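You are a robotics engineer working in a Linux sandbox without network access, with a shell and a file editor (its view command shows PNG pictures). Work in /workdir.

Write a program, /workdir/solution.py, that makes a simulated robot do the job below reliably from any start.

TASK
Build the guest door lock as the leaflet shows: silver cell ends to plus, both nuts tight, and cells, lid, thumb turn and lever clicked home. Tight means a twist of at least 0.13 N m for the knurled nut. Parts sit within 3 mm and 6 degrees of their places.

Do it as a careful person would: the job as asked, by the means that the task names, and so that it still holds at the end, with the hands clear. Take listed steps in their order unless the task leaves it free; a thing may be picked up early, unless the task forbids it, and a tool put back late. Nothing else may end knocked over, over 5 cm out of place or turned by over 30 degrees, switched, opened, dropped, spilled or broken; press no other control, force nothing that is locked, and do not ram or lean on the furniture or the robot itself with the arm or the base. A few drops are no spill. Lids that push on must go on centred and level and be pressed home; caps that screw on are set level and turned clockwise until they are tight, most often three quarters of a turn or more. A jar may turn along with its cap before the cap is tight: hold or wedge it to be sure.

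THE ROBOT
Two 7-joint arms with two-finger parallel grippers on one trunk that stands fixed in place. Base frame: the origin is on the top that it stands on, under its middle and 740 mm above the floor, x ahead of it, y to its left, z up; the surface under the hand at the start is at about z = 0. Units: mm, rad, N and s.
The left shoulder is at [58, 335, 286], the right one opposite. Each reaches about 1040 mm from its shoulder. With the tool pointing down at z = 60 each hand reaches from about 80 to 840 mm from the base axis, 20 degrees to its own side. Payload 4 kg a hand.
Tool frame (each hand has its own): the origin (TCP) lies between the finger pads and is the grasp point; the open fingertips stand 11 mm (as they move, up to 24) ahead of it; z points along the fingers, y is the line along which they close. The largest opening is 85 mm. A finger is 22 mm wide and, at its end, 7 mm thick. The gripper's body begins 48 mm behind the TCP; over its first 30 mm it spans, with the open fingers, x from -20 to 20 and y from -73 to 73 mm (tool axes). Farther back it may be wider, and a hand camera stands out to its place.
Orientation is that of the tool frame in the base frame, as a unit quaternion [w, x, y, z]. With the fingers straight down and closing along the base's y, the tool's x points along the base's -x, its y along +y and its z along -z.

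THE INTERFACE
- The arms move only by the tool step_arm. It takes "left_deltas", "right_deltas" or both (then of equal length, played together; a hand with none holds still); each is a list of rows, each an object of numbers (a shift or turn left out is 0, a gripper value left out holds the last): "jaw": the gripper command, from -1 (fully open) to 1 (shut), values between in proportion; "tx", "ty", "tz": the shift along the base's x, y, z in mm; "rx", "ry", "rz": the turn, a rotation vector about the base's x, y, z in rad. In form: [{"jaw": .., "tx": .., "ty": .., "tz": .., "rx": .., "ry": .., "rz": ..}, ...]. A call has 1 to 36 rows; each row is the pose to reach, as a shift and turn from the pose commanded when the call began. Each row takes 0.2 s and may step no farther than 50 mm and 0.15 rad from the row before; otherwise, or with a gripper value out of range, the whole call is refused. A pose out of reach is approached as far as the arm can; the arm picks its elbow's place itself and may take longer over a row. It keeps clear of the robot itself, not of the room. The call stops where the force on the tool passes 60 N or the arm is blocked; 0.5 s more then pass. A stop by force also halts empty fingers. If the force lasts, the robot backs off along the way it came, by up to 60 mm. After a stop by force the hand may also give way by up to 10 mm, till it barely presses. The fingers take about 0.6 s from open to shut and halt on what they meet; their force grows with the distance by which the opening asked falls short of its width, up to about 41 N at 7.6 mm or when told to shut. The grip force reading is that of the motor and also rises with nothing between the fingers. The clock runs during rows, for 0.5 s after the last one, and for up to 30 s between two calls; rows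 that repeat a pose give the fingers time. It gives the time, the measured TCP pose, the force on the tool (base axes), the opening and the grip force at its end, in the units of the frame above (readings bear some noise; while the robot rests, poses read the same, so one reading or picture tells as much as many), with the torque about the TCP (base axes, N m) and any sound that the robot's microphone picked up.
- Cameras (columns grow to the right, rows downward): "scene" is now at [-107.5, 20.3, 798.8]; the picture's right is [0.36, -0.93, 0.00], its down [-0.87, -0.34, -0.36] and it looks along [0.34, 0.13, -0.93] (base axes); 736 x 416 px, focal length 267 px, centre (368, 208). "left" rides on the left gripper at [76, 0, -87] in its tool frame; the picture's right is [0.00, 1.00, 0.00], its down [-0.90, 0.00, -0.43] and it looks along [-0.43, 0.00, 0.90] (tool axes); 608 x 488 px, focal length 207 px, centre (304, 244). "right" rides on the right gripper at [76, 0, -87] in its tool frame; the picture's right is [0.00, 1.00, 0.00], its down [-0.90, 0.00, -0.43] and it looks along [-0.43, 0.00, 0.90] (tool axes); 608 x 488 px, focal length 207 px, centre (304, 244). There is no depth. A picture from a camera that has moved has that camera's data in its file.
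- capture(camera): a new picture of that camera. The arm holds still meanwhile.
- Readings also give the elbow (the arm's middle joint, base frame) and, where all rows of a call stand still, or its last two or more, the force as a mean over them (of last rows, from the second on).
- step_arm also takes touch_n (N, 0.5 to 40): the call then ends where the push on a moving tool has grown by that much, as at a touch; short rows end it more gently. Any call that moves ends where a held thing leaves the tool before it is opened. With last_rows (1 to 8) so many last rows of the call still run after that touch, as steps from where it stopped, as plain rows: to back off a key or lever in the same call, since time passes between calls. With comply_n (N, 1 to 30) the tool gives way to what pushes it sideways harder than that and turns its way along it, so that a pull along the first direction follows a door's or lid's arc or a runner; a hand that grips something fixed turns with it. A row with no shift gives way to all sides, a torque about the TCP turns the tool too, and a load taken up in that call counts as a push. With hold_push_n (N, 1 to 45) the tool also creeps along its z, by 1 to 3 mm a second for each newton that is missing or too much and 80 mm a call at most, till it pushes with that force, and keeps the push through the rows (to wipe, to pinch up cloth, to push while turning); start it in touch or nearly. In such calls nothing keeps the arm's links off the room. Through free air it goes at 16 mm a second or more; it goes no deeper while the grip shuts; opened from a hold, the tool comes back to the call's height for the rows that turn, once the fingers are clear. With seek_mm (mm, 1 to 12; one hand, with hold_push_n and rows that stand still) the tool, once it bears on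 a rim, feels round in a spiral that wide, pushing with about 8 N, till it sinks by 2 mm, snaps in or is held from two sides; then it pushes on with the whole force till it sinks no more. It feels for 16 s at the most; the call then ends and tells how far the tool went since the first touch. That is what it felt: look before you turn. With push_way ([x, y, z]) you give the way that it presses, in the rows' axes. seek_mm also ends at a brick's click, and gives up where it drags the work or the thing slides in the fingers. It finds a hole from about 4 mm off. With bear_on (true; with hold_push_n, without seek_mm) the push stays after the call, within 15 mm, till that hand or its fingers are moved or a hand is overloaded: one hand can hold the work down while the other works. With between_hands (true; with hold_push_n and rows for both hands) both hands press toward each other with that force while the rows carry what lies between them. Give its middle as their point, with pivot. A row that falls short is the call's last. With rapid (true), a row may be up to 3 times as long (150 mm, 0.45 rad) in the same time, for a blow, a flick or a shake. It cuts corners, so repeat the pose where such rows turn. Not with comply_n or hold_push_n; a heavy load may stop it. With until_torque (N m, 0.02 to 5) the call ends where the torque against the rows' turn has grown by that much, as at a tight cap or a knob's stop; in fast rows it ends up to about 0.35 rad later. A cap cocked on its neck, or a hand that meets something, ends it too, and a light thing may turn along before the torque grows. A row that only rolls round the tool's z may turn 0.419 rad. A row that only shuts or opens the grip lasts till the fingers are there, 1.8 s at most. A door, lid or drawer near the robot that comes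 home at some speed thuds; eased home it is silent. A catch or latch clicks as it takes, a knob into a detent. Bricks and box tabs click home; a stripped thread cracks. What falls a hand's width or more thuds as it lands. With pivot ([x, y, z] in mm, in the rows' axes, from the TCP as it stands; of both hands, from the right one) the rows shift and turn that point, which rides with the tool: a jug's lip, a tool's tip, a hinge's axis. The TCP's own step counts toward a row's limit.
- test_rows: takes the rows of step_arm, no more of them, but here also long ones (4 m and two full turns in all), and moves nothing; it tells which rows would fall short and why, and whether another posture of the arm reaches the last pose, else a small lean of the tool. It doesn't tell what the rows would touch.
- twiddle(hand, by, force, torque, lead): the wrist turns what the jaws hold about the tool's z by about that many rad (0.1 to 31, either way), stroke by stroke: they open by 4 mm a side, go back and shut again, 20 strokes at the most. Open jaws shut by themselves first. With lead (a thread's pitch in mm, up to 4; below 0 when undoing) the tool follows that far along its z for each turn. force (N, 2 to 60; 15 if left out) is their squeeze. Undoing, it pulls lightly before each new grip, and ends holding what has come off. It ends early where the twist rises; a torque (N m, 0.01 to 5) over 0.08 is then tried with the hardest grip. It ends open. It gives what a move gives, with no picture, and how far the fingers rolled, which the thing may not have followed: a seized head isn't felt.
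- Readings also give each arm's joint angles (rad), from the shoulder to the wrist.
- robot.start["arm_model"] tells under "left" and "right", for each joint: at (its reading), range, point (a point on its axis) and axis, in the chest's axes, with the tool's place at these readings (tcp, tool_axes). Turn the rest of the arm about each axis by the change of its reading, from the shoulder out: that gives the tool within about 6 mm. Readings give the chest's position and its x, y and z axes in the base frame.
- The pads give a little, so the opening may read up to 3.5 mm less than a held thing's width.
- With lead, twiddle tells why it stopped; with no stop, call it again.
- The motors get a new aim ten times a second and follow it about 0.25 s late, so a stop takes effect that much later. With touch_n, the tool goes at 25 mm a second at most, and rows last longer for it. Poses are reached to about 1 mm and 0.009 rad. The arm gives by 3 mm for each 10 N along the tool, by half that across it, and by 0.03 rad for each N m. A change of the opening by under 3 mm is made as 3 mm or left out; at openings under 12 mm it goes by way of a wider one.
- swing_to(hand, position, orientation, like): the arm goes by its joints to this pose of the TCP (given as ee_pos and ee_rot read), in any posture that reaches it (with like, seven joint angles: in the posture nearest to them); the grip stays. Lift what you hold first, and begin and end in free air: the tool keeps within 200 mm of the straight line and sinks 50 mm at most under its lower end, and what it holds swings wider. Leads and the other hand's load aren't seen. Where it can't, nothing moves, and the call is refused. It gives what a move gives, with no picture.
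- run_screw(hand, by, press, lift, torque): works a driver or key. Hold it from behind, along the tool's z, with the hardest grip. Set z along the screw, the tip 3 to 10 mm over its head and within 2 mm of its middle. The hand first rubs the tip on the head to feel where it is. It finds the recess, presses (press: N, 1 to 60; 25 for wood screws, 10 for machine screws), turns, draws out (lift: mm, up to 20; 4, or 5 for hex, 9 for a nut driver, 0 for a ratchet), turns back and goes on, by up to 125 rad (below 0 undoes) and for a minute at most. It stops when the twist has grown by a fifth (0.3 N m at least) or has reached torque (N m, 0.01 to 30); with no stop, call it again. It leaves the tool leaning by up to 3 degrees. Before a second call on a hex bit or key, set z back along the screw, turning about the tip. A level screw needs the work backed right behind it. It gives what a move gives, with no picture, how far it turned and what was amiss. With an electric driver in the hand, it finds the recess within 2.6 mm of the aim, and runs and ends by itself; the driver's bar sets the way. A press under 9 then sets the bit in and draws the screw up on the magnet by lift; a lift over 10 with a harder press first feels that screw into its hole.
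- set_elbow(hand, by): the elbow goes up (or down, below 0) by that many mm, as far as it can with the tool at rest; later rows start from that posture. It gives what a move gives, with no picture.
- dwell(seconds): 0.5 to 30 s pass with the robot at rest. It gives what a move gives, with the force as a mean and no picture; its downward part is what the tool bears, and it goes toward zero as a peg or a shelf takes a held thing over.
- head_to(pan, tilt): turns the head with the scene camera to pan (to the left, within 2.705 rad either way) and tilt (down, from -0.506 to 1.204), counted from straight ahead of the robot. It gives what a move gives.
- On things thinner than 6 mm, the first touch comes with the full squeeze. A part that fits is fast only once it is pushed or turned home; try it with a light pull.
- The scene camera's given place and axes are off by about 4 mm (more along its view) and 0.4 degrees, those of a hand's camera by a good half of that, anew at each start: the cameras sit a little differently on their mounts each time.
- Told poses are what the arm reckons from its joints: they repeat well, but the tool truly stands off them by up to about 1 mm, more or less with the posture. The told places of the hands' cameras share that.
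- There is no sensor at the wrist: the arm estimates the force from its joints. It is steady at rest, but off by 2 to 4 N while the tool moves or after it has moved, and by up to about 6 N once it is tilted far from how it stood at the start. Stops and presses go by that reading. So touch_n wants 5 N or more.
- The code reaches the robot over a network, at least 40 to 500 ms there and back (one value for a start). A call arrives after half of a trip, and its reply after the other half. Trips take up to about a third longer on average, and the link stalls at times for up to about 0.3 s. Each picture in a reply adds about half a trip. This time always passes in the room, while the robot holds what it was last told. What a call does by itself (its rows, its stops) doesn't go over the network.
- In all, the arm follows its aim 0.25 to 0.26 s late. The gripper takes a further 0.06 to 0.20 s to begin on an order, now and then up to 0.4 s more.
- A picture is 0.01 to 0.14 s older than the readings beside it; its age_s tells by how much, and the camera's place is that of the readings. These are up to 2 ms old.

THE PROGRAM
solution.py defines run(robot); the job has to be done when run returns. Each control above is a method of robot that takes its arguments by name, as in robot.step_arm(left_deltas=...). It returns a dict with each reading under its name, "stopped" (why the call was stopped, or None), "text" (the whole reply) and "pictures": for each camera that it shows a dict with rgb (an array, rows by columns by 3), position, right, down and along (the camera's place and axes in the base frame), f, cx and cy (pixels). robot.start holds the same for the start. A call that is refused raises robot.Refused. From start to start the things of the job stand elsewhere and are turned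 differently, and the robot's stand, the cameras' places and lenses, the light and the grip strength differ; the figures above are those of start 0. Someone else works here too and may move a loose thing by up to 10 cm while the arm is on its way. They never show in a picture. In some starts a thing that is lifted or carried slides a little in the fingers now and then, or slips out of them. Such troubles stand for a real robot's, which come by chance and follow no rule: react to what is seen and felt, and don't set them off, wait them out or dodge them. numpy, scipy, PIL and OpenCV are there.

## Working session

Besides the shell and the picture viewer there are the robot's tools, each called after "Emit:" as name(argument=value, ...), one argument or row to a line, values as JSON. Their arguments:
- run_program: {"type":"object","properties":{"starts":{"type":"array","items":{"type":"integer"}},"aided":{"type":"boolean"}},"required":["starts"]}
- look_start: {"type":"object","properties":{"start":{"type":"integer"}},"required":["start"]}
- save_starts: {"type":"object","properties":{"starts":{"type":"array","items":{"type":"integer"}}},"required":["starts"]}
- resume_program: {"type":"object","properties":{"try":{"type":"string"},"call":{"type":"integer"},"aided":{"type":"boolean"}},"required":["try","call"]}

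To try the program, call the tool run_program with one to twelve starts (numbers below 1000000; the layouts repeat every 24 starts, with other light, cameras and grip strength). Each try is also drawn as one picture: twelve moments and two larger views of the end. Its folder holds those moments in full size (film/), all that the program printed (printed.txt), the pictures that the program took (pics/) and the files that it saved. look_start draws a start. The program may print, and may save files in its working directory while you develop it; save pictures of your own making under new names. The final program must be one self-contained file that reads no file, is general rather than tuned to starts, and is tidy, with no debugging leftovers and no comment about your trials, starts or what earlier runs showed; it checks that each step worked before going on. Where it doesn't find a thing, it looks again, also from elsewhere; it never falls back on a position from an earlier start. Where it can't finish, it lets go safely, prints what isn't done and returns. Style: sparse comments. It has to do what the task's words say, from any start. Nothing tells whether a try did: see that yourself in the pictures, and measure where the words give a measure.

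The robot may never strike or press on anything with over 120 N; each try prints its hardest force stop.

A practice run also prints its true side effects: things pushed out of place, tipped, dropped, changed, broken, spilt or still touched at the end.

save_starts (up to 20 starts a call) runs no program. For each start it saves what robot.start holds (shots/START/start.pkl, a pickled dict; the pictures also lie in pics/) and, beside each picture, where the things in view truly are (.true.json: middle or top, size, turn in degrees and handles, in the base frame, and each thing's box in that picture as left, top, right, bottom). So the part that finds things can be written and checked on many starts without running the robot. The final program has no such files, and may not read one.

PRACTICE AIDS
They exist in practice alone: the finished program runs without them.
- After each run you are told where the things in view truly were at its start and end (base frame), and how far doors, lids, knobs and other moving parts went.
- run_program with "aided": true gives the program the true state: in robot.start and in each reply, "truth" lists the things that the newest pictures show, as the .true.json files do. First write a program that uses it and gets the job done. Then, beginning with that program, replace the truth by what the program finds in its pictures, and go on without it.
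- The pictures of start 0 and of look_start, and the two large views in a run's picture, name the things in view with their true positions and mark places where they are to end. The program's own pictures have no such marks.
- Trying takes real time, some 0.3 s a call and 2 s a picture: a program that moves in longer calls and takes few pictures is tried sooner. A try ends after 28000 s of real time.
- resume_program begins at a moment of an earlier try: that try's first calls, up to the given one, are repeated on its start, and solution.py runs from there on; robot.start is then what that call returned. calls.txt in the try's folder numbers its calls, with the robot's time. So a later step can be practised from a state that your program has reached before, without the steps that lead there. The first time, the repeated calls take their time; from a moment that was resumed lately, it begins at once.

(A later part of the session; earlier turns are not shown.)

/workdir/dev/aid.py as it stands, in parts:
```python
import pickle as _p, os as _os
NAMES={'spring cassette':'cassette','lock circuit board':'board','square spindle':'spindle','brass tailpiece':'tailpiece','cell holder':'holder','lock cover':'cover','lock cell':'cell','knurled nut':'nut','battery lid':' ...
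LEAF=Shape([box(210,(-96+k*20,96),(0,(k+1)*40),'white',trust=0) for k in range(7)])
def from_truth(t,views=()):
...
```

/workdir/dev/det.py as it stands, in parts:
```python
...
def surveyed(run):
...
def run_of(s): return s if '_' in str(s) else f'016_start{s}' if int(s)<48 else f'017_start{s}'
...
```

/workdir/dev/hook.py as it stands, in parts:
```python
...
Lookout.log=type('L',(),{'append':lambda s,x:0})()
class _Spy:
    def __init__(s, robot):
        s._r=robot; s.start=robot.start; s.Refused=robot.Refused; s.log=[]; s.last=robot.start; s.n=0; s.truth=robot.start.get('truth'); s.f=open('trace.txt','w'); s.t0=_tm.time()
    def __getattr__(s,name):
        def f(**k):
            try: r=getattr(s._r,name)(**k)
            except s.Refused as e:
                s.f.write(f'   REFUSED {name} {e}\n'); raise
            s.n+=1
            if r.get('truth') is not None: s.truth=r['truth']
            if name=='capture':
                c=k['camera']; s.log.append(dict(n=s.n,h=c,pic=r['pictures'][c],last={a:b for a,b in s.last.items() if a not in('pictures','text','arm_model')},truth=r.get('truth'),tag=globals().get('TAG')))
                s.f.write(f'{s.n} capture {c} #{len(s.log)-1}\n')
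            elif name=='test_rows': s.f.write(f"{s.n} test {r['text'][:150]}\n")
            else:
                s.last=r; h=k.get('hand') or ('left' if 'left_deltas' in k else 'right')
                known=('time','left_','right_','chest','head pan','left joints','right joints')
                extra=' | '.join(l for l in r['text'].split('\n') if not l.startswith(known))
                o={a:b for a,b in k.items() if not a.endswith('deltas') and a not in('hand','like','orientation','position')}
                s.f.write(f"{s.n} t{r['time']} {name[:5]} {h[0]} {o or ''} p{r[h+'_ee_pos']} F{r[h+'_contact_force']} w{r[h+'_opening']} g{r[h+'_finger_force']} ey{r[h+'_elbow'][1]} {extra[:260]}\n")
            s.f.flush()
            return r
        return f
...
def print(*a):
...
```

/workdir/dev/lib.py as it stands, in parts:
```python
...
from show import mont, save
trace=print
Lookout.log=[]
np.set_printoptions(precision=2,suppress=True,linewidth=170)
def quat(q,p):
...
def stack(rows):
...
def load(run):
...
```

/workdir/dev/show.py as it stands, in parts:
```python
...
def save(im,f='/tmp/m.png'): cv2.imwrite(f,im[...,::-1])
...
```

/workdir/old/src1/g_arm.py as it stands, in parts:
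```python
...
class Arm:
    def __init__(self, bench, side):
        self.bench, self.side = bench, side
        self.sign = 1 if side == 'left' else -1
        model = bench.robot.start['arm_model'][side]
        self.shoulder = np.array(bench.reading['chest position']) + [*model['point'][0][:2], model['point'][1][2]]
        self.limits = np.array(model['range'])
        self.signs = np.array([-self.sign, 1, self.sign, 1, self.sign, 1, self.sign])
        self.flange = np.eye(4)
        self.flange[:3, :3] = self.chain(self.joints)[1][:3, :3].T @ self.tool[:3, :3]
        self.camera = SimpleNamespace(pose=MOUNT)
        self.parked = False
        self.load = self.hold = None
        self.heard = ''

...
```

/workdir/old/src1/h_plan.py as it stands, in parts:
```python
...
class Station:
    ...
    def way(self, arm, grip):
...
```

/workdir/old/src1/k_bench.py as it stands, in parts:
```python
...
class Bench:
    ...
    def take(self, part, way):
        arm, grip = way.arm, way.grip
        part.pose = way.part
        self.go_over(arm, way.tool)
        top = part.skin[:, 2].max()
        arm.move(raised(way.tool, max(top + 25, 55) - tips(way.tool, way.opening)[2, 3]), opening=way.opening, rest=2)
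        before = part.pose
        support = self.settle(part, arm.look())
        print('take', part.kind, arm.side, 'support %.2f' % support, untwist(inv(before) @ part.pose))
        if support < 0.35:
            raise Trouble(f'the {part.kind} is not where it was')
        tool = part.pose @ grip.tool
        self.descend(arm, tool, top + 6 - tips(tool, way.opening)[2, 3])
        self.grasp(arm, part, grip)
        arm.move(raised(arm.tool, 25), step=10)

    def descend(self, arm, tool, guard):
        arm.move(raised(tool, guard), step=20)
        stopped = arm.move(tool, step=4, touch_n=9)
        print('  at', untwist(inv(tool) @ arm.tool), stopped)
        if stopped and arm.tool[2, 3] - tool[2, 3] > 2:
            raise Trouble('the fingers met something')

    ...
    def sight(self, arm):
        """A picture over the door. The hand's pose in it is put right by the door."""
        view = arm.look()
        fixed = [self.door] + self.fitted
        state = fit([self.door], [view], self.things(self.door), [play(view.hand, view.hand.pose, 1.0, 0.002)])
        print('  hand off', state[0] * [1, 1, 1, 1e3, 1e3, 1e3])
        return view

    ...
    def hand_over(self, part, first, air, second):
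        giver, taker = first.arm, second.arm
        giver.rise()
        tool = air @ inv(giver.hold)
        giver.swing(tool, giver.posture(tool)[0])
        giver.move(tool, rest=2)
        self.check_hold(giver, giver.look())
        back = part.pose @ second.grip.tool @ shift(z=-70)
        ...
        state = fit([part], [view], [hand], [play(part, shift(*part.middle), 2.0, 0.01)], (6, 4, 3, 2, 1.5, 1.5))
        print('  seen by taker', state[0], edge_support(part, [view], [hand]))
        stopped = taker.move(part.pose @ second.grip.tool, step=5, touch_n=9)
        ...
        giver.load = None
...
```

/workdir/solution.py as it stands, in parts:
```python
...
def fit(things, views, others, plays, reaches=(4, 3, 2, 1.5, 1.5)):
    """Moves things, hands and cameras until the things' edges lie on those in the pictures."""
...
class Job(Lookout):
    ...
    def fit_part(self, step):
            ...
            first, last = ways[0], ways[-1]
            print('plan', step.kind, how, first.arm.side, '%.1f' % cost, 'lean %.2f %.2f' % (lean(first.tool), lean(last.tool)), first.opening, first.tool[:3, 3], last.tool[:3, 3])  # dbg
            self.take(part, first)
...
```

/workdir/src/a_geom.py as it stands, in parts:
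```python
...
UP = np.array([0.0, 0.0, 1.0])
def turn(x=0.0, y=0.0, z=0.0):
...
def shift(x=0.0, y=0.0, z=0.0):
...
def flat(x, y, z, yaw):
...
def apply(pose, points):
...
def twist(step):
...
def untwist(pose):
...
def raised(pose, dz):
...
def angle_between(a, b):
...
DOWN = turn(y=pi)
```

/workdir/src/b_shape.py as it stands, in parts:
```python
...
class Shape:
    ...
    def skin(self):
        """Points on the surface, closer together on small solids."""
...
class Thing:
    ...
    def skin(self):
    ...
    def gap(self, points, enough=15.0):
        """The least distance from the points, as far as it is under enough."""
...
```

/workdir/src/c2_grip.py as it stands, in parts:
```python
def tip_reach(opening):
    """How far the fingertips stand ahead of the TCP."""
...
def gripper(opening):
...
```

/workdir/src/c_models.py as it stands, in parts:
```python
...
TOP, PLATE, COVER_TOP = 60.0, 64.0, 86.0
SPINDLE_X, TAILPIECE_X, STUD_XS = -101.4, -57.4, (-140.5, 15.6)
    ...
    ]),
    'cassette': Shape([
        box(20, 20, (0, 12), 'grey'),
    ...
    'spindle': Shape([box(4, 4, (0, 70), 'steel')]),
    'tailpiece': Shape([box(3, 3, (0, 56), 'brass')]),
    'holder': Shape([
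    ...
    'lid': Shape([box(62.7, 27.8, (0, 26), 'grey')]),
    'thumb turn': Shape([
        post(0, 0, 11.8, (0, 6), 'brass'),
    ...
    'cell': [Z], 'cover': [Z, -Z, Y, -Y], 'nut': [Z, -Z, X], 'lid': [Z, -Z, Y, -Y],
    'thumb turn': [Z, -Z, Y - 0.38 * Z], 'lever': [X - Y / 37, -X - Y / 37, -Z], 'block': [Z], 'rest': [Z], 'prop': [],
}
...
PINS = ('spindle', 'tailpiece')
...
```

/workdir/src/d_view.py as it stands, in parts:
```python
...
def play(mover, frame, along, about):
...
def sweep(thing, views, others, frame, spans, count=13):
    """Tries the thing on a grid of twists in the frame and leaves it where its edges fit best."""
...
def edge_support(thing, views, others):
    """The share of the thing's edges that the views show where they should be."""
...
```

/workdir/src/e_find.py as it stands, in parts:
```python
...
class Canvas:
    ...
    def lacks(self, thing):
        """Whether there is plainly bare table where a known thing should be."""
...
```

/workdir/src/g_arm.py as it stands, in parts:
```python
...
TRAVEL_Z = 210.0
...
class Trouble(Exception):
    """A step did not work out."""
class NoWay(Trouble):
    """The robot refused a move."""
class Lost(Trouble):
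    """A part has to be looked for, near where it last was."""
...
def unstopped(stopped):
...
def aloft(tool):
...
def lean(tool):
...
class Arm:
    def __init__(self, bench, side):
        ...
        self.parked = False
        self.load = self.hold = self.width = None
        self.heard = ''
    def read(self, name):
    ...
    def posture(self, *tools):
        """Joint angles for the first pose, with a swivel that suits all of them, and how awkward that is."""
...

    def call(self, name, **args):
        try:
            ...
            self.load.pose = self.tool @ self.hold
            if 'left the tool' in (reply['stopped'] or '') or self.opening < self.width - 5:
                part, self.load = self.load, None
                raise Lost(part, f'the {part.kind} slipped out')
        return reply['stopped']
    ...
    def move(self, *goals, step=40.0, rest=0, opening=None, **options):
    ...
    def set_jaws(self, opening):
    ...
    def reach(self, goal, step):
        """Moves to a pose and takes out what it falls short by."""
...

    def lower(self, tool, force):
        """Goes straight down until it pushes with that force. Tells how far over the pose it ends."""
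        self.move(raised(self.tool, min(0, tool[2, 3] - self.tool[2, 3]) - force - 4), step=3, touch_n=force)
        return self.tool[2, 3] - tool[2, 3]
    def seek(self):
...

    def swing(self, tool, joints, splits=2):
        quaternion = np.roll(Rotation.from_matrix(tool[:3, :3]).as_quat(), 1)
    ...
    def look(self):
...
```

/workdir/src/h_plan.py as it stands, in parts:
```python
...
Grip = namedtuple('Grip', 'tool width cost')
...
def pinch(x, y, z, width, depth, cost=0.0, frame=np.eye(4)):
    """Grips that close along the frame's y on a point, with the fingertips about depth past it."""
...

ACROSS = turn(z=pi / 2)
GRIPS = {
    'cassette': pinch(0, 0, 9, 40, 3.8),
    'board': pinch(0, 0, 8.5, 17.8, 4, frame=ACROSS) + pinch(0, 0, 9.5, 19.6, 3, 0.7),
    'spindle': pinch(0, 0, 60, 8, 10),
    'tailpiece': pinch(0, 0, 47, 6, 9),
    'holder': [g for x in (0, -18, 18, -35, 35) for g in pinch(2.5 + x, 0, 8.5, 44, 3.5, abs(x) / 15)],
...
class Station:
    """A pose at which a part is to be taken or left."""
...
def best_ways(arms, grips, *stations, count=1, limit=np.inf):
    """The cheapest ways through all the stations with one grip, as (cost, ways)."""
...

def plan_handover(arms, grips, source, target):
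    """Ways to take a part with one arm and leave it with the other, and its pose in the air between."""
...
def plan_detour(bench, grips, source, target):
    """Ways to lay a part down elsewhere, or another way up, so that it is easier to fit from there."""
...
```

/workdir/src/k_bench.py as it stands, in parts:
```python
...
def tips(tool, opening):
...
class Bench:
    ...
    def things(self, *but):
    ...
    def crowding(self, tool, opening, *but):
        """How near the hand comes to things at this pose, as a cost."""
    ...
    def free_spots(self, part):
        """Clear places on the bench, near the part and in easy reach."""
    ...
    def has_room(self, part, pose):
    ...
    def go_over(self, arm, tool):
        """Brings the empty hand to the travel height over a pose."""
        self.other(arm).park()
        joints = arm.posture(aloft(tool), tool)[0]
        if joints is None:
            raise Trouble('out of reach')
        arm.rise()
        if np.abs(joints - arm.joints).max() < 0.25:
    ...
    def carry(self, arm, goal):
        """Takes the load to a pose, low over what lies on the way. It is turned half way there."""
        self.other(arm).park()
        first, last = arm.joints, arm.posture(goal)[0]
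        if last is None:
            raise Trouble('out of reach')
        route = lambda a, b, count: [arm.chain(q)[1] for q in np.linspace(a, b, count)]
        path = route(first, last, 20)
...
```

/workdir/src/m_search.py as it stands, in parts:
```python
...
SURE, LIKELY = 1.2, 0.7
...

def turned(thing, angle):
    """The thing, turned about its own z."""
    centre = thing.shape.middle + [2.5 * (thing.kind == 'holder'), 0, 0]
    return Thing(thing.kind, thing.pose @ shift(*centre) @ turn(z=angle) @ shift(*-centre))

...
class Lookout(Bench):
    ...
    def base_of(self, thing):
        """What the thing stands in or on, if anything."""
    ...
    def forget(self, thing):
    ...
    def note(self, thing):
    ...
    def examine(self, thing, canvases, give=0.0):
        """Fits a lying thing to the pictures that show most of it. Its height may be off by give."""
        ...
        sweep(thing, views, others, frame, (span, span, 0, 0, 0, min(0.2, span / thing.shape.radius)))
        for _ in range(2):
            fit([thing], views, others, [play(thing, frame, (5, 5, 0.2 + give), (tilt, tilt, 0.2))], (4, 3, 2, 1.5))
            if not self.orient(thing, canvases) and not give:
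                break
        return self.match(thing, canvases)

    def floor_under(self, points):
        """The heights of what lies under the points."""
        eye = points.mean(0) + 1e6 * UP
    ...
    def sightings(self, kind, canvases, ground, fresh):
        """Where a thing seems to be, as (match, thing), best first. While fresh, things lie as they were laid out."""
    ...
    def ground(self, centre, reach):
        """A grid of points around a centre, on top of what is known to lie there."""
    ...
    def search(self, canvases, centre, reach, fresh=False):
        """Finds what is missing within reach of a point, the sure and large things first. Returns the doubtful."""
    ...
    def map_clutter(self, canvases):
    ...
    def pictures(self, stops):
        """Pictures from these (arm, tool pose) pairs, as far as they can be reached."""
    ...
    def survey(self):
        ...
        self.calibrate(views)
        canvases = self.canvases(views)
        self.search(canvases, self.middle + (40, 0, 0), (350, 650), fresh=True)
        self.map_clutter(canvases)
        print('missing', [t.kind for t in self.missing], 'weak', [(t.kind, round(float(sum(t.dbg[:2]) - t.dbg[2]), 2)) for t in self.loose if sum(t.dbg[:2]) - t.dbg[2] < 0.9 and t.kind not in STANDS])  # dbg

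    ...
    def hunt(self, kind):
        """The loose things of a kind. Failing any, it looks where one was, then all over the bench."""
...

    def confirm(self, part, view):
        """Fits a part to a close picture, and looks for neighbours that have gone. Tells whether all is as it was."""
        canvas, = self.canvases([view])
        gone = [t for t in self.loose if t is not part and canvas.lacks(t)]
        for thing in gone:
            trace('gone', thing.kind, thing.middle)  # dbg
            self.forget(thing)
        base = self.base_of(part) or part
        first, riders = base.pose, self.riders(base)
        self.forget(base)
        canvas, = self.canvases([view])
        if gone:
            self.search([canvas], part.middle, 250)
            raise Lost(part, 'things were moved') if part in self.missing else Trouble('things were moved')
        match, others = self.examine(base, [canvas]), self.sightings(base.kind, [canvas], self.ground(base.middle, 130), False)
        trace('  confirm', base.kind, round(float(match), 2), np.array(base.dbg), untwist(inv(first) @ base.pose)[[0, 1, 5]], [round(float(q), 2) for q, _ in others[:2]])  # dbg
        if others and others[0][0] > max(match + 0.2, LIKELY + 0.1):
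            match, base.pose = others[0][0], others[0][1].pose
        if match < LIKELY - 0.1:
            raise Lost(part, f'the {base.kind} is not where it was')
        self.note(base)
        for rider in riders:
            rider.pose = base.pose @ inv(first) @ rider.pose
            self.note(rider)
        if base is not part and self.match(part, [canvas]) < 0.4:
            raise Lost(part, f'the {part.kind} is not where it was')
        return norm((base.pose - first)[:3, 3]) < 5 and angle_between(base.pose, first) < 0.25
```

```bash
cd /workdir; cp -r src old/src3; grep -m1 -o "stopped in row.*" runs/013_start9/trace.txt; grep -h -o "seek.*" runs/011_start9/trace.txt | head -3 | cut -c1-500; cat runs/011_start9/printed.txt | cut -c1-200 | sed -n 4,26p
cat > src/p_job.py <<'EOF'

# ---------------------------------------------------------------- the job

# Where a part goes in the door's frame; how far over that it is clear of the lock, and how far when it has gone in.
Step = namedtuple('Step', 'kind seat clear entered')
HOLDER_X, CELL_DROP = 90.3, 7.8
STEPS = [
    Step('cassette', shift(SPINDLE_X, 0, PLATE), 8, 2.4),
    Step('board', shift(-20.4, 0, 68), 9, 2.4),
    Step('spindle', shift(SPINDLE_X, 0, 44), 38, 6),
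    Step('tailpiece', shift(TAILPIECE_X, 0, 44), 24, 6),
    Step('holder', shift(HOLDER_X, 0, PLATE), 8, 2.2),
    *[Step('cell', shift(HOLDER_X + 2.5 + x, y, PLATE + 2.4), 16, CELL_DROP + 1.2)
      for x in (-27.2, 27.2) for y in (11, -11)],
    Step('cover', shift(-63.1, 0, TOP), 58, 3),
    *[Step('nut', shift(x, 0, COVER_TOP), 13, 7) for x in STUD_XS],
    Step('lid', shift(92, 0, TOP), 31, 3),
    Step('thumb turn', shift(TAILPIECE_X, 0, COVER_TOP), 18, 6),
    Step('lever', shift(SPINDLE_X, 0, COVER_TOP), 32, 8),
]
CLICKING = ('cell', 'lid', 'thumb turn', 'lever')
NUT_TORQUE, NUT_PITCH = 0.2, 0.8


class Handler(Lookout):
    """Takes parts up, passes them on and lays them down."""

    def take(self, part, way):
        """Tells whether it has the part. It leaves it if a last picture shows that things lie otherwise."""
        arm, part.pose = way.arm, way.part
        self.go_over(arm, way.tool)
        above = raised(way.tool, max(part.skin[:, 2].max() + 30, 80) - tips(way.tool, 85)[2, 3])
        while above[2, 3] < TRAVEL_Z - 20 and self.crowding(above, 85) > 1:
            above = raised(above, 20)
        unstopped(arm.move(above, opening=85, rest=2))
        if not self.confirm(part, arm.look()):
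            return False
        tool = part.pose @ way.grip.tool
        if self.crowding(tool, way.opening, part) == np.inf:
            return False
        unstopped(arm.move(raised(tool, above[2, 3] - tool[2, 3]), opening=way.opening, rest=3))
        arm.move(tool, step=5, touch_n=9)
        if arm.tool[2, 3] - tool[2, 3] > 1.5:
            arm.move(tool, step=3, touch_n=9)
        trace('  at', untwist(inv(tool) @ arm.tool))  # dbg
        if arm.tool[2, 3] - tool[2, 3] > 2.5:
            raise Lost(part, 'the fingers met something')
        self.grasp(part, way)
        return True

    def grasp(self, part, way):
        arm, grip = way.arm, way.grip
        arm.set_jaws(0)
        if not max(2, grip.width - 4.5) < arm.opening < grip.width + 2.5:
            trace('  width', arm.opening, grip.width)  # dbg
            arm.set_jaws(way.opening)
            raise Lost(part, 'the fingers missed it')
        off = untwist(inv(arm.tool) @ part.pose @ grip.tool) * [1, 0, 1, 0, 1, 0]
        arm.load, arm.hold = part, twist(off) @ inv(grip.tool)

    def check_hold(self, arm, view):
        """Finds where the load sits between the fingers. Tells how far that is from where it was taken to be."""
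        part, others, hand = arm.load, self.things(arm.load), view.hand.pose
        frame, found = tips(hand, arm.opening) @ shift(z=-5), []
        spin = 0.2 if part.kind in ('nut', 'lever') else 0.01
        for slid in (False, True):
            part.pose = hand @ arm.hold
            if slid:
                sweep(part, [view], others, frame, (8, 0, 8, 0, 0.2, 0))
            fit([part], [view], others, [play(part, frame, (1 + slid, 0.4, 1 + slid), (0.01, 0.03, spin))])
            found.append((edge_support(part, [view], others) - 0.06 * slid, part.pose))
        support, part.pose = max(found, key=lambda pair: pair[0])
        change = untwist(inv(frame) @ part.pose @ inv(hand @ arm.hold) @ frame)
        trace('  in hand', change * [1, 1, 1, 57, 57, 57], [round(float(q), 2) for q, _ in found], SPY.off(part))  # dbg
        if support < 0.25:
            raise Trouble('it does not sit in the fingers as it should')
        arm.hold = inv(hand) @ part.pose
        return norm(change * [1, 1, 1, 30, 30, 0])

    def hand_over(self, part, first, air, second):
        giver, taker = first.arm, second.arm
        self.carry(giver, air @ inv(giver.hold))
        self.check_hold(giver, giver.look())
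        second = second._replace(opening=min(85, second.grip.width + 20))
        back = part.pose @ second.grip.tool @ shift(z=-70)
        taker.swing(back, taker.joints_for(back))
        unstopped(taker.move(back @ shift(z=30), opening=second.opening, rest=3))
        view = taker.look()
        sweep(part, [view], [], view.pose @ shift(*apply(inv(view.pose), part.middle)), (7, 7, 0, 0, 0, 0.08))
        fit([part], [view], [], [play(part, shift(*part.middle), 2.0, 0.03)])
        trace('  seen by taker', edge_support(part, [view], []), untwist(inv(air) @ part.pose), SPY.off(part))  # dbg
        tool = part.pose @ second.grip.tool
        try:
            unstopped(taker.move(tool @ shift(z=-35), step=10))
            taker.move(tool, step=4, touch_n=9)
            if norm((taker.tool - tool)[:3, 3]) > 4:
                raise Trouble('the other hand did not get to it')
            self.grasp(part, second)
        except Trouble:
            taker.move(back, step=10)
            raise
        giver.load = None
        giver.set_jaws(min(85, first.grip.width + 20))
        unstopped(giver.move(giver.tool @ shift(z=-90), step=20))

    def lay_down(self, arm, pose):
        part, tool = arm.load, pose @ inv(arm.hold)
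        self.carry(arm, raised(tool, 25))
        arm.lower(tool, 6)
        arm.let_go(min(85, arm.opening + 8))
        part.pose = pose

    def put_aside(self, arm):
        """Sets the load down on a clear spot, as it hangs in the fingers."""
        part, places = arm.load, []
        arm.move(raised(arm.tool, 60), step=5, touch_n=20)
        for (x, y), yaw in itertools.product(self.free_spots(part), np.linspace(-pi, pi, 8, False)):
            pose = turn(z=yaw) @ DOWN @ turn(y=0.4 * (part.kind in PINS)) @ arm.hold
            points = apply(pose, part.shape.skin)
            pose = shift(x - points[:, 0].mean(), y - points[:, 1].mean(), -points[:, 2].min()) @ pose
            joints, cost = arm.posture(pose @ inv(arm.hold))
            if joints is not None:
                places.append((cost + norm(joints - arm.joints) + 9 * (not self.has_room(part, pose)), pose))
        self.lay_down(arm, min(places, key=lambda place: place[0])[1])
        self.forget(part)


class Job(Handler):
    def plan(self, step):
        """The next part, and the best of three ways with it: straight to its seat, to a better spot, or from hand to hand."""
        grips, cell, plans = GRIPS[step.kind], step.kind == 'cell', []
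        seat = raised(self.door.pose @ step.seat, CELL_DROP * cell)
        for part in self.hunt(step.kind):
            source = Station(self, part, part.pose, (14, 7))
            target = Station(self, part, seat, (4 if cell else 5,), 0.1 if part.kind == 'nut' else 0.9)
            cost, ways = min(best_ways(self.arms, grips, source, target), default=(np.inf, None))
            plans.append((cost, 'direct', ways, source, target))
        for *_, source, target in plans[:] if min(plan[0] for plan in plans) > 7 else []:
            cost, ways = plan_detour(self, grips, source, target)
            plans.append((cost + 2, 'detour', ways, source, target))
            if source.part.shape.radius > 24 and min(plan[0] for plan in plans) > 12:
                cost, ways = plan_handover(self.arms, grips, source, target)
                plans.append((cost + 3, 'handover', ways, source, target))
        cost, how, ways, source, _ = min(plans, key=lambda plan: plan[0])
        if ways is None:
            self.bad_tools.clear()
            raise Lost(source.part, 'there is no way to take it')
        trace('plan', step.kind, how, ways[0].arm.side, '%.1f' % cost, 'lean %.2f %.2f' % (lean(ways[0].tool), lean(ways[-1].tool)), ways[0].opening, ways[0].tool[:3, 3], ways[-1].tool[:3, 3], SPY.off(source.part))  # dbg
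        return source.part, how, ways

    @contextlib.contextmanager
    def trying(self, way):
        """A way that leads to trouble is not chosen again, unless the part merely got lost."""
        try:
            yield
        except Trouble as trouble:
            if not isinstance(trouble, Lost) or 'fingers' in str(trouble):
                self.bad_tools.append((way.arm, way.tool))
            raise

    def attempt(self, step):
        """Tells whether the part is now fitted."""
        part, how, ways = self.plan(step)
        first, last = ways[0], ways[-1]
        with self.trying(first):
            if not self.take(part, first):
                return False
        with self.trying(last):
            if how == 'detour':
                self.lay_down(last.arm, last.part)
                return False
            if how == 'handover':
                self.hand_over(part, *ways)
            arm, seat = last.arm, raised(last.part, -CELL_DROP * (part.kind == 'cell'))
            self.carry(arm, raised(seat, step.clear + 10) @ inv(arm.hold))
            fast = False
            with contextlib.suppress(Lost):  # What slips out here may well fall into its place.
                fast = self.insert(step, arm, seat)
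                arm.let_go(last.opening)
            self.secure(part, arm, seat, fast)
        self.loose.remove(part)
        self.fitted.append(part)
        return True

    def sight(self, arm):
        """A picture over the door. The hand's pose in it is put right by the door."""
        view = arm.look()
        fit([self.door], [view], self.things(self.door), [play(view.hand, view.hand.pose, 1.0, 0.002)])
        return view

    def line_up(self, step, arm, seat):
        """Brings the load just over its seat. Returns the tool's pose that seats it."""
        for _ in range(3):
            view = self.sight(arm)
            change = self.check_hold(arm, view)
            tool = arm.tool @ inv(view.hand.pose) @ seat @ inv(arm.hold)
            if self.crowding(raised(tool, step.entered + 1), arm.opening, arm.load) == np.inf:
                raise Trouble('it has slid too far in the fingers')
            if change < 3:
                break
            unstopped(arm.move(raised(tool, step.clear + 10), step=10, rest=2))
        past_cover = shift(*2 * (step.kind == 'lid') * self.door.pose[:3, 0])
        arm.reach(past_cover @ raised(tool, step.clear), 5)
        if step.kind == 'lid':
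            arm.move(past_cover @ raised(tool, 16), raised(tool, 12), step=3, touch_n=8)
        return tool

    def insert(self, step, arm, seat):
        """Puts the load into its seat. Tells whether it has clicked home or is screwed tight."""
        for _ in range(4):
            tool = self.line_up(step, arm, seat)
            arm.heard = ''
            height = self.feel_in(step, arm, tool)
            if height < step.entered + 1.2:
                if step.kind == 'nut':
                    if self.tighten(arm, tool):
                        return True
                elif step.kind in CLICKING[1:]:
                    if arm.click(tool):
                        return True
                else:
                    return False
            trace('  again')  # dbg
            arm.move(raised(arm.tool, tool[2, 3] + step.clear + 10 - arm.tool[2, 3]), step=5, touch_n=20, rest=2)
        raise Trouble('it does not go in')

    def feel_in(self, step, arm, tool):
        """Lowers the load, and feels round if it bears on a rim. Tells how far over its seat it ends."""
        if step.kind == 'cell':
            arm.move(raised(arm.tool, tool[2, 3] + CELL_DROP - arm.tool[2, 3]), step=3, touch_n=7)
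            trace('  cell', arm.tool[:3, 3] - tool[:3, 3])  # dbg
            return arm.tool[2, 3] - tool[2, 3]
        heights = [arm.lower(tool, 7), arm.lower(tool, 12)]
        if heights[-1] > step.entered:
            arm.seek()
            heights.append(arm.lower(tool, 10))
        trace('  heights', np.array(heights), (arm.tool - tool)[:2, 3], arm.read('contact_force'))  # dbg
        return heights[-1]

    def tighten(self, arm, tool):
        """Screws the nut down. If it binds early or does not catch, it is taken off again."""
        nut, arm.load = arm.load, None
        screw = lambda by: arm.call('twiddle', hand=arm.side, by=by, force=20, torque=NUT_TORQUE,
                                    lead=NUT_PITCH * np.sign(by)) or ''
        tight = any('torque asked for' in screw(30) for _ in range(5))
        trace('  nut', tight, arm.tool[:3, 3] - tool[:3, 3])  # dbg
        if tight and arm.tool[2, 3] - tool[2, 3] < 2.5:
            return True
        for _ in range(5):
            screw(-30)
            if arm.opening < 21:
                arm.load = nut
                return False
        raise Trouble('the nut neither goes on nor comes off')

    def inspect(self, part, arm, seat):
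        """Fits a part that was left at its seat to two pictures. Returns its twist from the seat."""
        height = max(135, apply(seat, part.shape.high)[2] + 30)
        above = raised(arm.tool, height - tips(arm.tool, 85)[2, 3])
        unstopped(arm.move(above, step=20))
        asides = [shift(*step * above[:3, axis] * [1, 1, 0]) @ above for axis, step in ((0, -70), (1, 60), (1, -60))]
        views = []
        for tool in above, min(asides, key=lambda tool: arm.posture(tool)[1] // 1.5 if arm.posture(tool)[0] is not None else 99):
            unstopped(arm.move(tool, step=25, opening=85, rest=3))
            views.append(self.sight(arm))
        part.pose, others = seat, self.things(part)
        frame = shift(*part.middle)
        sweep(part, views, others, frame, (4, 4, 8, 0, 0, 0), 9)
        fit([part], views, others, [play(part, frame, (2, 2, 3), 0.04)])
        support, off = edge_support(part, views, others), untwist(inv(seat @ shift(*part.shape.middle)) @ part.pose @ shift(*part.shape.middle))
        trace('  seated', off * [1, 1, 1, 57, 57, 57], 'support %.2f' % support, SPY.off(Thing(part.kind, seat)))  # dbg
        if support < 0.3:
            raise Lost(part, 'it is not at its seat')
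        return off * [1, 1, 1, part.kind != 'cell', 1, part.kind != 'nut']

    def poke(self, part, arm, seat):
        """Pushes a part home with the shut fingertips. Tells whether it clicked."""
        points = apply(arm.tool, gripper(0.0).skin)
        tip = points[points[:, 2] < points[:, 2].min() + 1].mean(0)
        tool = shift(*apply(seat, part.shape.high * UP) - tip) @ arm.tool
        unstopped(arm.move(raised(tool, arm.tool[2, 3] - tool[2, 3]), opening=0, rest=3))
        arm.reach(raised(tool, 14), 15)
        arm.heard = ''
        clicked = arm.click(tool)
        unstopped(arm.move(raised(arm.tool, 20), step=10))
        return clicked

    def secure(self, part, arm, seat, fast):
        """Checks a part that was left at its seat, and clicks it home where that is still to do."""
        off = self.inspect(part, arm, seat)
        if part.kind in CLICKING and not fast and norm(off[:2]) < 3.5 and norm(off[3:]) < 0.2:
            fast = self.poke(part, arm, seat)
            off = self.inspect(part, arm, seat)
        placed = norm(off[:2]) < 2.8 and off[2] < 2.6 and norm(off[3:]) < radians(5.5)
        if not (fast if part.kind in (*CLICKING, 'nut') else placed):
            raise Trouble('it does not sit right')
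        part.pose = seat

    def do(self, step):
        self.bad_tools.clear()
        lost = None
        for _ in range(14):
            try:
                self.recover(lost)
                lost = None
                if self.attempt(step):
                    return
            except Trouble as trouble:
                print(f'{step.kind}: {trouble}')
                lost = getattr(trouble, 'part', lost)
        raise Trouble(f'the {step.kind} could not be fitted')

    def recover(self, lost=None):
        for arm in self.arms:
            if arm.load:
                self.put_aside(arm)
        if lost:
            self.forget(lost)

    def stand_clear(self):
        for action in [self.recover] * 2 + [arm.park for arm in sorted(self.arms, key=lambda arm: arm.parked)]:
            with contextlib.suppress(Trouble):
                action()


def run(robot):
    job = Job(robot)
    try:
        job.survey()
        for step in STEPS:
            globals()['TAG'] = step.kind  # dbg
            job.do(step)
        print('The lock is built.')
    except Trouble as trouble:
        print(f'Stopped: {trouble}. Not fitted:', ', '.join(step.kind for step in STEPS[len(job.fitted):]))
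    finally:
        job.stand_clear()
EOF
python3 - <<'EOF'
import re
def sub(f,a,b):
    s=open(f).read(); assert s.count(a)==1,(f,a,s.count(a)); open(f,'w').write(s.replace(a,b))
g='/workdir/src/g_arm.py'
sub(g,"self.load = self.hold = self.width = None","self.load = self.hold = None")
sub(g,"or self.opening < self.width - 5:","or self.opening < 1.5:")
sub(g,"f'the {part.kind} slipped out'","'it slipped out'")
sub(g,"""    def call(self, name""","""    def joints_for(self, *tools):
        joints = self.posture(*tools)[0]
        if joints is None:
            raise NoWay('out of reach')
        return joints

    def call(self, name""")
sub(g,"""                break

    def lower""","""                break
        if norm((self.tool - goal)[:3, 3]) > 3:
            raise NoWay('the arm falls short')

    def lower""")
sub(g,"""    def swing(self""","""    def click(self, tool):
        \"\"\"Presses down until something clicks home.\"\"\"
        for force in (30, 38):
            height = self.lower(tool, force)
            trace('  click', force, round(height, 1), [l for l in self.heard.split('\\n') if 'heard' in l])  # dbg
            if 'snap' in self.heard or 'click' in self.heard:
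                return height < 3.5
        return False

    def let_go(self, opening):
        self.load = None
        self.set_jaws(max(opening, self.opening))
        unstopped(self.move(raised(self.tool, 25), step=6))

    def swing(self""")
k='/workdir/src/k_bench.py'
sub(k,"""        joints = arm.posture(aloft(tool), tool)[0]
        if joints is None:
            raise Trouble('out of reach')
""","""        joints = arm.joints_for(aloft(tool), tool)
""")
sub(k,"""        first, last = arm.joints, arm.posture(goal)[0]
        if last is None:
            raise Trouble('out of reach')
""","""        first, last = arm.joints, arm.joints_for(goal)
""")
m='/workdir/src/m_search.py'
s=open(m).read(); i=s.index("    def confirm(")
s=s[:i]+'''    def confirm(self, part, view):
        """Fits a part to a close picture, and looks for neighbours that have gone. Tells whether all is as it was."""
        canvas, = self.canvases([view])
        gone = [t for t in self.loose if canvas.lacks(t)]
        for thing in gone:
            trace('gone', thing.kind, thing.middle)  # dbg
            self.forget(thing)
        if gone:
            self.search(self.canvases([view]), part.middle, 250)
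            return False
        base = self.base_of(part) or part
        first, riders = base.pose, self.riders(base)
        self.forget(base)
        canvases = self.canvases([view])
        match = self.examine(base, canvases, 2.0 * (self.floor_under(base.skin).max() > 1))
        others = self.sightings(base.kind, canvases, self.ground(base.middle, 130), False)
        trace('  confirm', base.kind, round(float(match), 2), np.array(base.dbg), untwist(inv(first) @ base.pose)[[0, 1, 2, 5]], [round(float(q), 2) for q, _ in others[:2]], SPY.off(base))  # dbg
        if others and others[0][0] > max(match + 0.2, LIKELY + 0.1):
            match, base.pose = others[0][0], others[0][1].pose
        if match < LIKELY - 0.1:
            raise Lost(part, 'it is not where it was')
        self.note(base)
        for rider in riders:
            rider.pose = base.pose @ inv(first) @ rider.pose
            self.note(rider)
        if base is not part and self.match(part, canvases) < 0.4:
            raise Lost(part, 'it is not where it was')
        return norm((base.pose - first)[:3, 3]) < 5 and angle_between(base.pose, first) < 0.25
'''
open(m,'w').write(s)
sub(m,"""                break
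        return self.match(thing, canvases)""","""                break
        if thing.kind == 'cell':
            thing.pose = turned(thing, -np.arctan2(*thing.pose[2, 1:3]), X).pose
        return self.match(thing, canvases)""")
sub(m,'''def turned(thing, angle):
    """The thing, turned about its own z."""''','''def turned(thing, angle, axis=Z):
    """The thing, turned about one of its own axes."""''')
sub(m,"@ turn(z=angle) @ shift(*-centre)","@ turn(*angle * axis) @ shift(*-centre)")
sub(m,"""        canvases = self.canvases(views)
        self.search(canvases, self.middle + (40, 0, 0), (350, 650), fresh=True)
        self.map_clutter(canvases)
""","""        for _ in range(2):
            rests = [t for t in self.loose if t.kind == 'rest']
            for thing in [t for t in self.loose if t.kind in GRIPS and any(rest.gap(t.skin) < 3 for rest in rests)]:
                self.forget(thing)
            canvases = self.canvases(views)
            self.search(canvases, self.middle + (40, 0, 0), (350, 650), fresh=True)
        self.map_clutter(canvases)
""")
c='/workdir/src/c_models.py'
sub(c,"'lever': [X - Y / 37, -X - Y / 37, -Z], 'block'","'lever': [X - Y / 37, -X - Y / 37, -Z, Z - 0.315 * Y],\n    'block'")
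h='/workdir/src/h_plan.py'
sub(h,"""ACROSS = turn""",'''def by_corners(z, width):
    """Grips with the corners of the fingertips, for a pin that lies flat."""
    return [Grip(shift(1.3 - width / 2, 0, z) @ turn(y=pi / 4) @ DOWN @ shift(x=-11) @ turn(z=flip)
                 @ shift(z=-tip_reach(width)), width, 1) for flip in (0, pi)]


ACROSS = turn''')
sub(h,"pinch(0, 0, 60, 8, 10),","pinch(0, 0, 60, 8, 10) + by_corners(58, 8),")
sub(h,"pinch(0, 0, 47, 6, 9),","pinch(0, 0, 47, 6, 9) + by_corners(46, 6),")
d='/workdir/dev/hook.py'
sub(d,"    def __getattr__(s,name):","""    def off(s,part):
        c=[t for t in s.truth or [] if NAMES.get(t['name'])==part.kind]
        if not c: return ''
        t=min(c,key=lambda t:norm(part.middle-t['centre']))
        return f"TRUE{np.round(t['centre']-part.middle,1)} yaw{t['yaw']} tilt{t['tilt']} z{t['foot_top_z']}"
    def __getattr__(s,name):""")
sub(d,"class _Spy:","NAMES={'spring cassette':'cassette','lock circuit board':'board','square spindle':'spindle','brass tailpiece':'tailpiece','cell holder':'holder','lock cover':'cover','lock cell':'cell','knurled nut':'nut','battery lid':'lid','thumb turn':'thumb turn','door lever':'lever','lever rest':'rest','cell rest':'rest','spindle block':'block'}\nclass _Spy:")
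sub(d,"{extra[:260]}","{extra.replace('the force on the tool changed by as much as was asked','TOUCH').split('; the commanded')[0][:330]}")
sub('/workdir/dev/lib.py',"trace=print\n","trace=print\nSPY=SimpleNamespace(off=lambda p:'')\n")
EOF
cat dev/d1.py; cat dev/t2.py | head -40; cat dev/offline.py | head -40
```

```text
stopped in row 6 (right hand): the force on the tool changed by as much as was asked; the commanded pose now lies on the row's line, as far along as the tool got
seek_mm': 4} p[293.6, -90.0, 107.8] F[-1.1, -0.7, 1.1] w6.0 g39.1 ey202.0 the left tool went since the first touch: [-1.1, 3.1, -0.1] | stopped in row 5 (left hand): it sank and bears again, or is held from two sides; the commanded pose is now the measured one
seek [-1.15  3.37  0.17] [-1.1 -0.7  1.1]
plan cassette left 1.4 lean 0.00 54 [291.   102.    27.98]
take cassette left support 0.74 [-0.72  0.01 -0.13 -0.    0.   -0.  ]
  at [ 0.49  0.37 -0.55 -0.   -0.01 -0.  ] None
  width 40.0 40
  hand off [ 0.08  0.06  0.4   0.06 -0.4   0.45]
  in hand [-0.43 -0.    0.24 -0.09 -1.82  0.03] support 0.72
  over [ 0.66 -0.22  6.61]
  touch [0.16 0.68 2.11] [-2.1  0.6  0.1]
  push [ 0.16  0.28 -0.29] [-3.5  2.7  9.8]
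  hand off [-0.34 -0.03  0.06 -0.03 -1.6  -0.13]
  seated [-1.25  0.2   2.66 -0.16  1.53  0.15] support 0.67
   [{'name': 'spring cassette', 'centre': [295.0, -48.0, 72.0], 'size': [40.0, 40.0, 14.0], 'yaw': -90.0, 'tilt': 0, 'foot_top_z': [65.0, 79.0]}]
plan board left 1.2 lean 0.00 33.6 [363.   106.    31.02]
take board left support 0.86 [ 0.21 -0.31  0.05  0.   -0.    0.  ]
  at [ 0.3  -0.31 -0.53  0.   -0.   -0.  ] None
  width 20.0 19.6
  hand off [ 0.05  0.02 -0.24  0.63 -3.36  0.04]
  in hand [-0.18 -0.08 -0.38 -0.02 -0.12 -0.13] support 0.72
  over [0.11 0.47 7.95]
  touch [0.41 0.37 1.15] [-1.6  0.4 -0.4]
  push [0.51 0.07 0.85] [-2.9  3.2 10.1]
  hand off [ 0.07  0.23  0.04  1.17 -2.23 -0.  ]
  seated [ 0.02  0.49  1.28 -0.37 -0.39 -0.23] support 0.78
import sys; sys.path.insert(0,'/workdir/dev')
from det import *
import time
def err(t,T):
    c=[u for u in T if u.kind==t.kind]
    if not c: return 999,0,0
    if t.kind=='lever':
        u=[u for u in TR if u['name']=='door lever'][0]; d=apply(t.pose,[0,51,23])-u['centre']; return norm(d[:2]),d[2],abs(np.degrees(wrap(np.arctan2(t.pose[1,1],t.pose[0,1])-np.radians(u['yaw']),pi/2)))
    u=min(c,key=lambda u:norm(u.middle-t.middle))
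    return norm((u.middle-t.middle)[:2]),(t.middle-u.middle)[2],min(np.degrees(angle_between(t.pose@a,u.pose)) for a in alike(t.kind)) if t.kind!='nut' else np.degrees(np.arccos(t.pose[2,2]))
if __name__=='__main__':
  for s in sys.argv[1:]:
    run=s if '_' in s else f'016_start{s}' if int(s)<48 else f'017_start{s}'; b,V=surveyed(run); T=true_things(run,b,V); t0=time.time(); b.log=[]; TR=b.truth
    C=b.canvases(V); b.search(C,b.door.pose[:3,3]+[40,0,0],(350,650),True)
    print('==',s,'%.0fs'%(time.time()-t0),'missing',[t.kind for t in b.missing],'rounds',len(b.log))
    for t in b.loose:
        e=err(t,T); q=t.dbg[0]+t.dbg[1]-t.dbg[2]
        if e[0]>2.5+3*(t.kind=='rest') or abs(e[1])>2 or e[2]>7 or (q<.9 and t.kind not in STANDS) or t.margin<.03 or os.environ.get('ALL'): print('  %-10s q%.2f (%.2f %.2f %.2f) err %.1f %.1f %.0f margin %.3f'%(t.kind,q,*t.dbg,*e,t.margin))
    for k in {t.kind for t in b.missing}: print('  ?',k,['q%.2f (%.2f %.2f %.2f) e%.0f'%(q,*t.dbg,err(t,T)[0]) for q,t,g in [l for l in b.log if l[0]==k][-1][2][:3]])
    F=sorted([(round(q,2),k,round(err(t,T)[0])) for k,l,tr in b.log for q,t,g in tr if all(norm(t.middle-u.middle)>u.shape.radius*.7+10 for u in T)])[::-1]; print('  false',[(float(a),b,c) for a,b,c in F[:3]])
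    print('  stands',[(t.kind[:4],round(3*float(t.dbg[1]),2)) for t in b.loose if t.kind in STANDS],[(l[0][:4],np.array([q for q,_,_ in l[2]])) for l in b.log if l[0] in('prop','spindle') and l[2]][-2:]); b.map_clutter(C); np.save(f'/tmp/clut_{s}.npy',b.clutter)
    pickle.dump([(t.kind,t.pose) for t in b.loose],open(f'/tmp/found_{s}.pkl','wb'))

def run(robot):
    b=Job(robot); a=b.arms[0]
    t=shift(345,-230,5)@turn(x=-.26)@turn(z=-pi/2)@DOWN
    b.go_over(a,raised(t,85)); a.move(raised(t,100),opening=0,rest=3)
    def show(n): print(n,a.tool[:3,3],a.read('contact_force'),b.reading['stopped'],[l for l in b.reading['text'].split('\n') if not l.startswith(('left_','right_','chest','head','time'))],[k for k in b.reading if not k.startswith(('left_','right_'))] if n=='push' else '')
    for mode in range(4):
        a.move(raised(t,100),rest=1); a.move(raised(t,100),rest=1)
        a.move(raised(t,80),step=3,touch_n=6); show('touch')
        a.push(30,2); show('push')
        if mode==1: a.rows([a.tool]*3); show('still')
        if mode==2: a.set_jaws(20); show('jaws')
        if mode==3: a.call('dwell',seconds=.6); show('dwell')
        a.move(raised(a.tool,20),step=20,rest=2,opening=0); show('up 20')
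from lib import *
exec(open('/workdir/dev/aid.py').read())
DOORS={0:(295,50),1:(295,-50),2:(295,-350),3:(295,-50),4:(245,0),5:(245,-200),6:(295,-250),7:(245,-100),8:(245,-300),9:(295,-150),10:(295,-350),11:(295,-250)}
def bench(s):
    st=pickle.load(open(f'/workdir/shots/{s}/start.pkl','rb')); b=Bench(SimpleNamespace(start=st)); b.door=Thing('door',deg(*DOORS[s],-90))
    seen=[]
    for f in glob.glob(f'/workdir/shots/{s}/pics/*.true.json'):
        tr=json.load(open(f)); tr=tr if isinstance(tr,list) else tr['things']
        for t in tr:
            if not any(u['name']==t['name'] and u['centre']==t['centre'] for u in seen): seen.append(t)
    vs=[View(st['pictures']['scene'])]
    b.loose=[th for th in (from_truth(t,vs) for t in seen) if th]
    return b
```

```bash
cd /workdir/dev; export OMP_NUM_THREADS=1 OPENBLAS_NUM_THREADS=1
cat > d2.py <<'EOF'
import sys; sys.path.insert(0,'/workdir/dev')
from det import *
import lib,time
lib.trace=lambda *a:None
def state(s):
    b,V=surveyed(run_of(s)); b.clutter=np.load(f'/tmp/clut_{s}.npy')
    for k,p in pickle.load(open(f'/tmp/found_{s}.pkl','rb')):
        t=next(t for t in b.missing if t.kind==k); t.pose=p; b.missing.remove(t); b.loose.append(t)
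    return b,V
if __name__=='__main__':
  for s in sys.argv[1:]:
    b,V=state(s); out=[]; t0=time.time()
    for step in STEPS:
        if not any(t.kind==step.kind for t in b.loose): out.append(step.kind+' MISSING'); continue
        for k in range(4):
            try: part,how,ways=b.plan(step)
            except Trouble as e: out.append(f'{step.kind} FAIL'); part=None; break
            out.append('%s:%s%s%.0f/%.0f'%(step.kind[:4],{'direct':'','detour':'DET','handover':'HAND'}[how],ways[0].arm.side[0],np.degrees(lean(ways[0].tool)),np.degrees(lean(ways[-1].tool))))
            if how!='detour': break
            part.pose=ways[-1].part
        if part: part.pose=b.door.pose@step.seat; b.loose.remove(part); b.fitted.append(part)
    print(s,'%.0fs'%(time.time()-t0),*out)
EOF
(python3 d2.py 48 49 50 51 52 53 31 > /tmp/o1.txt 2>&1 &  python3 d2.py 54 56 57 58 59 32 > /tmp/o2.txt 2>&1; wait); cat /tmp/o1.txt /tmp/o2.txt
./p <<'EOF'
R=[[cv2.resize(np.uint8(np.clip(np.load(f'/tmp/clut_{s}.npy')*3+60*(np.load(f'/tmp/clut_{s}.npy')>0),0,255))[::-1,::-1],None,fx=1.2,fy=1.2)[...,None].repeat(3,2) for s in ss] for ss in ([48,49,50],[51,52,53],[54,56,57])]
save(stack(R))
EOF
```

```text
48 57s cass:l0/0 boar:r0/0 spin:l0/0 tail:l0/0 hold:r15/15 cell:l0/0 cell:l0/0 cell:DETr0/0 cell:r0/0 cell:r15/15 cove:l0/0 nut:r0/0 nut:r0/0 lid:r0/0 thum:l0/0 leve:HANDl2/15
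49 69s cass:l0/0 boar:l0/0 spin:l0/0 tail:l0/0 hold:r0/0 cell:l0/0 cell:l0/0 cell:DETl30/30 cell:l0/0 cell:DETr0/0 cell:r0/0 cove:r0/0 nut:r0/0 nut:DETl30/30 nut:r0/0 lid:r0/0 thum:r0/0 leve:HANDl2/0
50 34s cass:r15/15 boar:r0/0 spin:l0/0 tail:l0/0 hold:r0/0 cell:r0/0 cell:r0/0 cell:r0/0 cell:r0/0 cove:r0/0 nut:r0/0 nut:r0/0 lid:r0/0 thum:r15/15 leve:HANDr17/0
51 66s cass:r0/0 boar:l0/0 spin:l0/0 tail:l0/0 hold:r0/0 cell:r0/0 cell:r0/0 cell:l15/15 cell:DETl0/0 cell:l0/0 cove:r0/0 nut:r0/0 nut:DETr15/15 nut:r0/0 lid:l0/0 thum:r0/0 leve:HANDr2/15
52 47s cass:l0/0 boar:r0/0 spin:l0/0 tail:l0/0 hold:r0/0 cell:l0/0 cell:l0/0 cell:l15/15 cell:l30/30 cove:l0/0 nut:DETl15/15 nut:r0/0 nut MISSING lid:l15/15 thum:r0/0 leve:HANDr3/0
53 82s cass:l0/0 boar:l0/0 spin:l0/0 tail:r0/0 hold:DETr0/0 hold:l0/0 cell:l0/0 cell:l0/0 cell:l5/15 cell:DETr0/0 cell:l0/0 cove:r0/0 nut:r0/0 nut:r0/0 lid:DETr0/0 lid:l0/0 thum:r0/0 leve:HANDr2/0
Traceback (most recent call last):
  File "/workdir/dev/d2.py", line 12, in <module>
    b,V=state(s); out=[]; t0=time.time()
        ~~~~~^^^
  File "/workdir/dev/d2.py", line 6, in state
    b,V=surveyed(run_of(s)); b.clutter=np.load(f'/tmp/clut_{s}.npy')
                                       ~~~~~~~^^^^^^^^^^^^^^^^^^^^^^
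FileNotFoundError: [Errno 2] No such file or directory: '/tmp/clut_31.npy'
54 77s cass:l0/0 boar:r0/0 spin:r0/0 tail:l0/0 hold:r0/0 cell:r0/0 cell:r0/0 cell:r0/0 cell:DETl15/15 cell:r0/0 cove:r15/15 nut:r0/0 nut:r0/0 lid:r0/0 thum:r45/45 leve:HANDr7/0
56 124s cass:l0/0 boar:l0/0 spin:l0/0 tail:l0/0 hold:r15/15 cell:r15/15 cell:l15/15 cell:r0/0 cell:DETl0/0 cell:r15/15 cove:DETr0/0 cove:l0/0 nut:r0/0 nut FAIL lid:r15/15 thum:r15/15 leve:HANDr17/0
57 35s cass:r0/0 boar:r0/0 spin:l0/0 tail:r0/0 hold:r0/0 cell:l0/0 cell:l0/0 cell:l0/0 cell:l0/0 cove:r0/0 nut:r0/0 nut FAIL lid:l0/0 thum:r0/0 leve:HANDl2/15
58 51s cass:r0/0 boar:r0/0 spin:l0/0 tail:l0/0 hold:r0/0 cell:r0/0 cell:r0/0 cell:r0/0 cell:r0/0 cove:r0/0 nut:r0/0 nut:r0/0 lid:r15/15 thum:r15/15 leve:HANDr5/0
59 37s cass:l0/0 boar:r0/0 spin:r0/0 tail:r0/0 hold:l15/15 cell:r0/0 cell:r0/0 cell:r0/0 cell:r0/0 cove:r0/0 nut:r0/0 nut:r0/0 lid:r0/0 thum:r0/0 leve:HANDr2/0
32 149s cass:l0/0 boar:l0/0 spin:l0/0 tail:l0/0 hold:r15/15 cell:r15/15 cell:l15/15 cell:r0/0 cell:DETl0/0 cell:r15/15 cove:DETr0/0 cove:r15/15 nut:r0/0 nut:DETr30/30 nut:l0/0 lid:r15/15 thum:r15/15 leve:HANDr2/0
```

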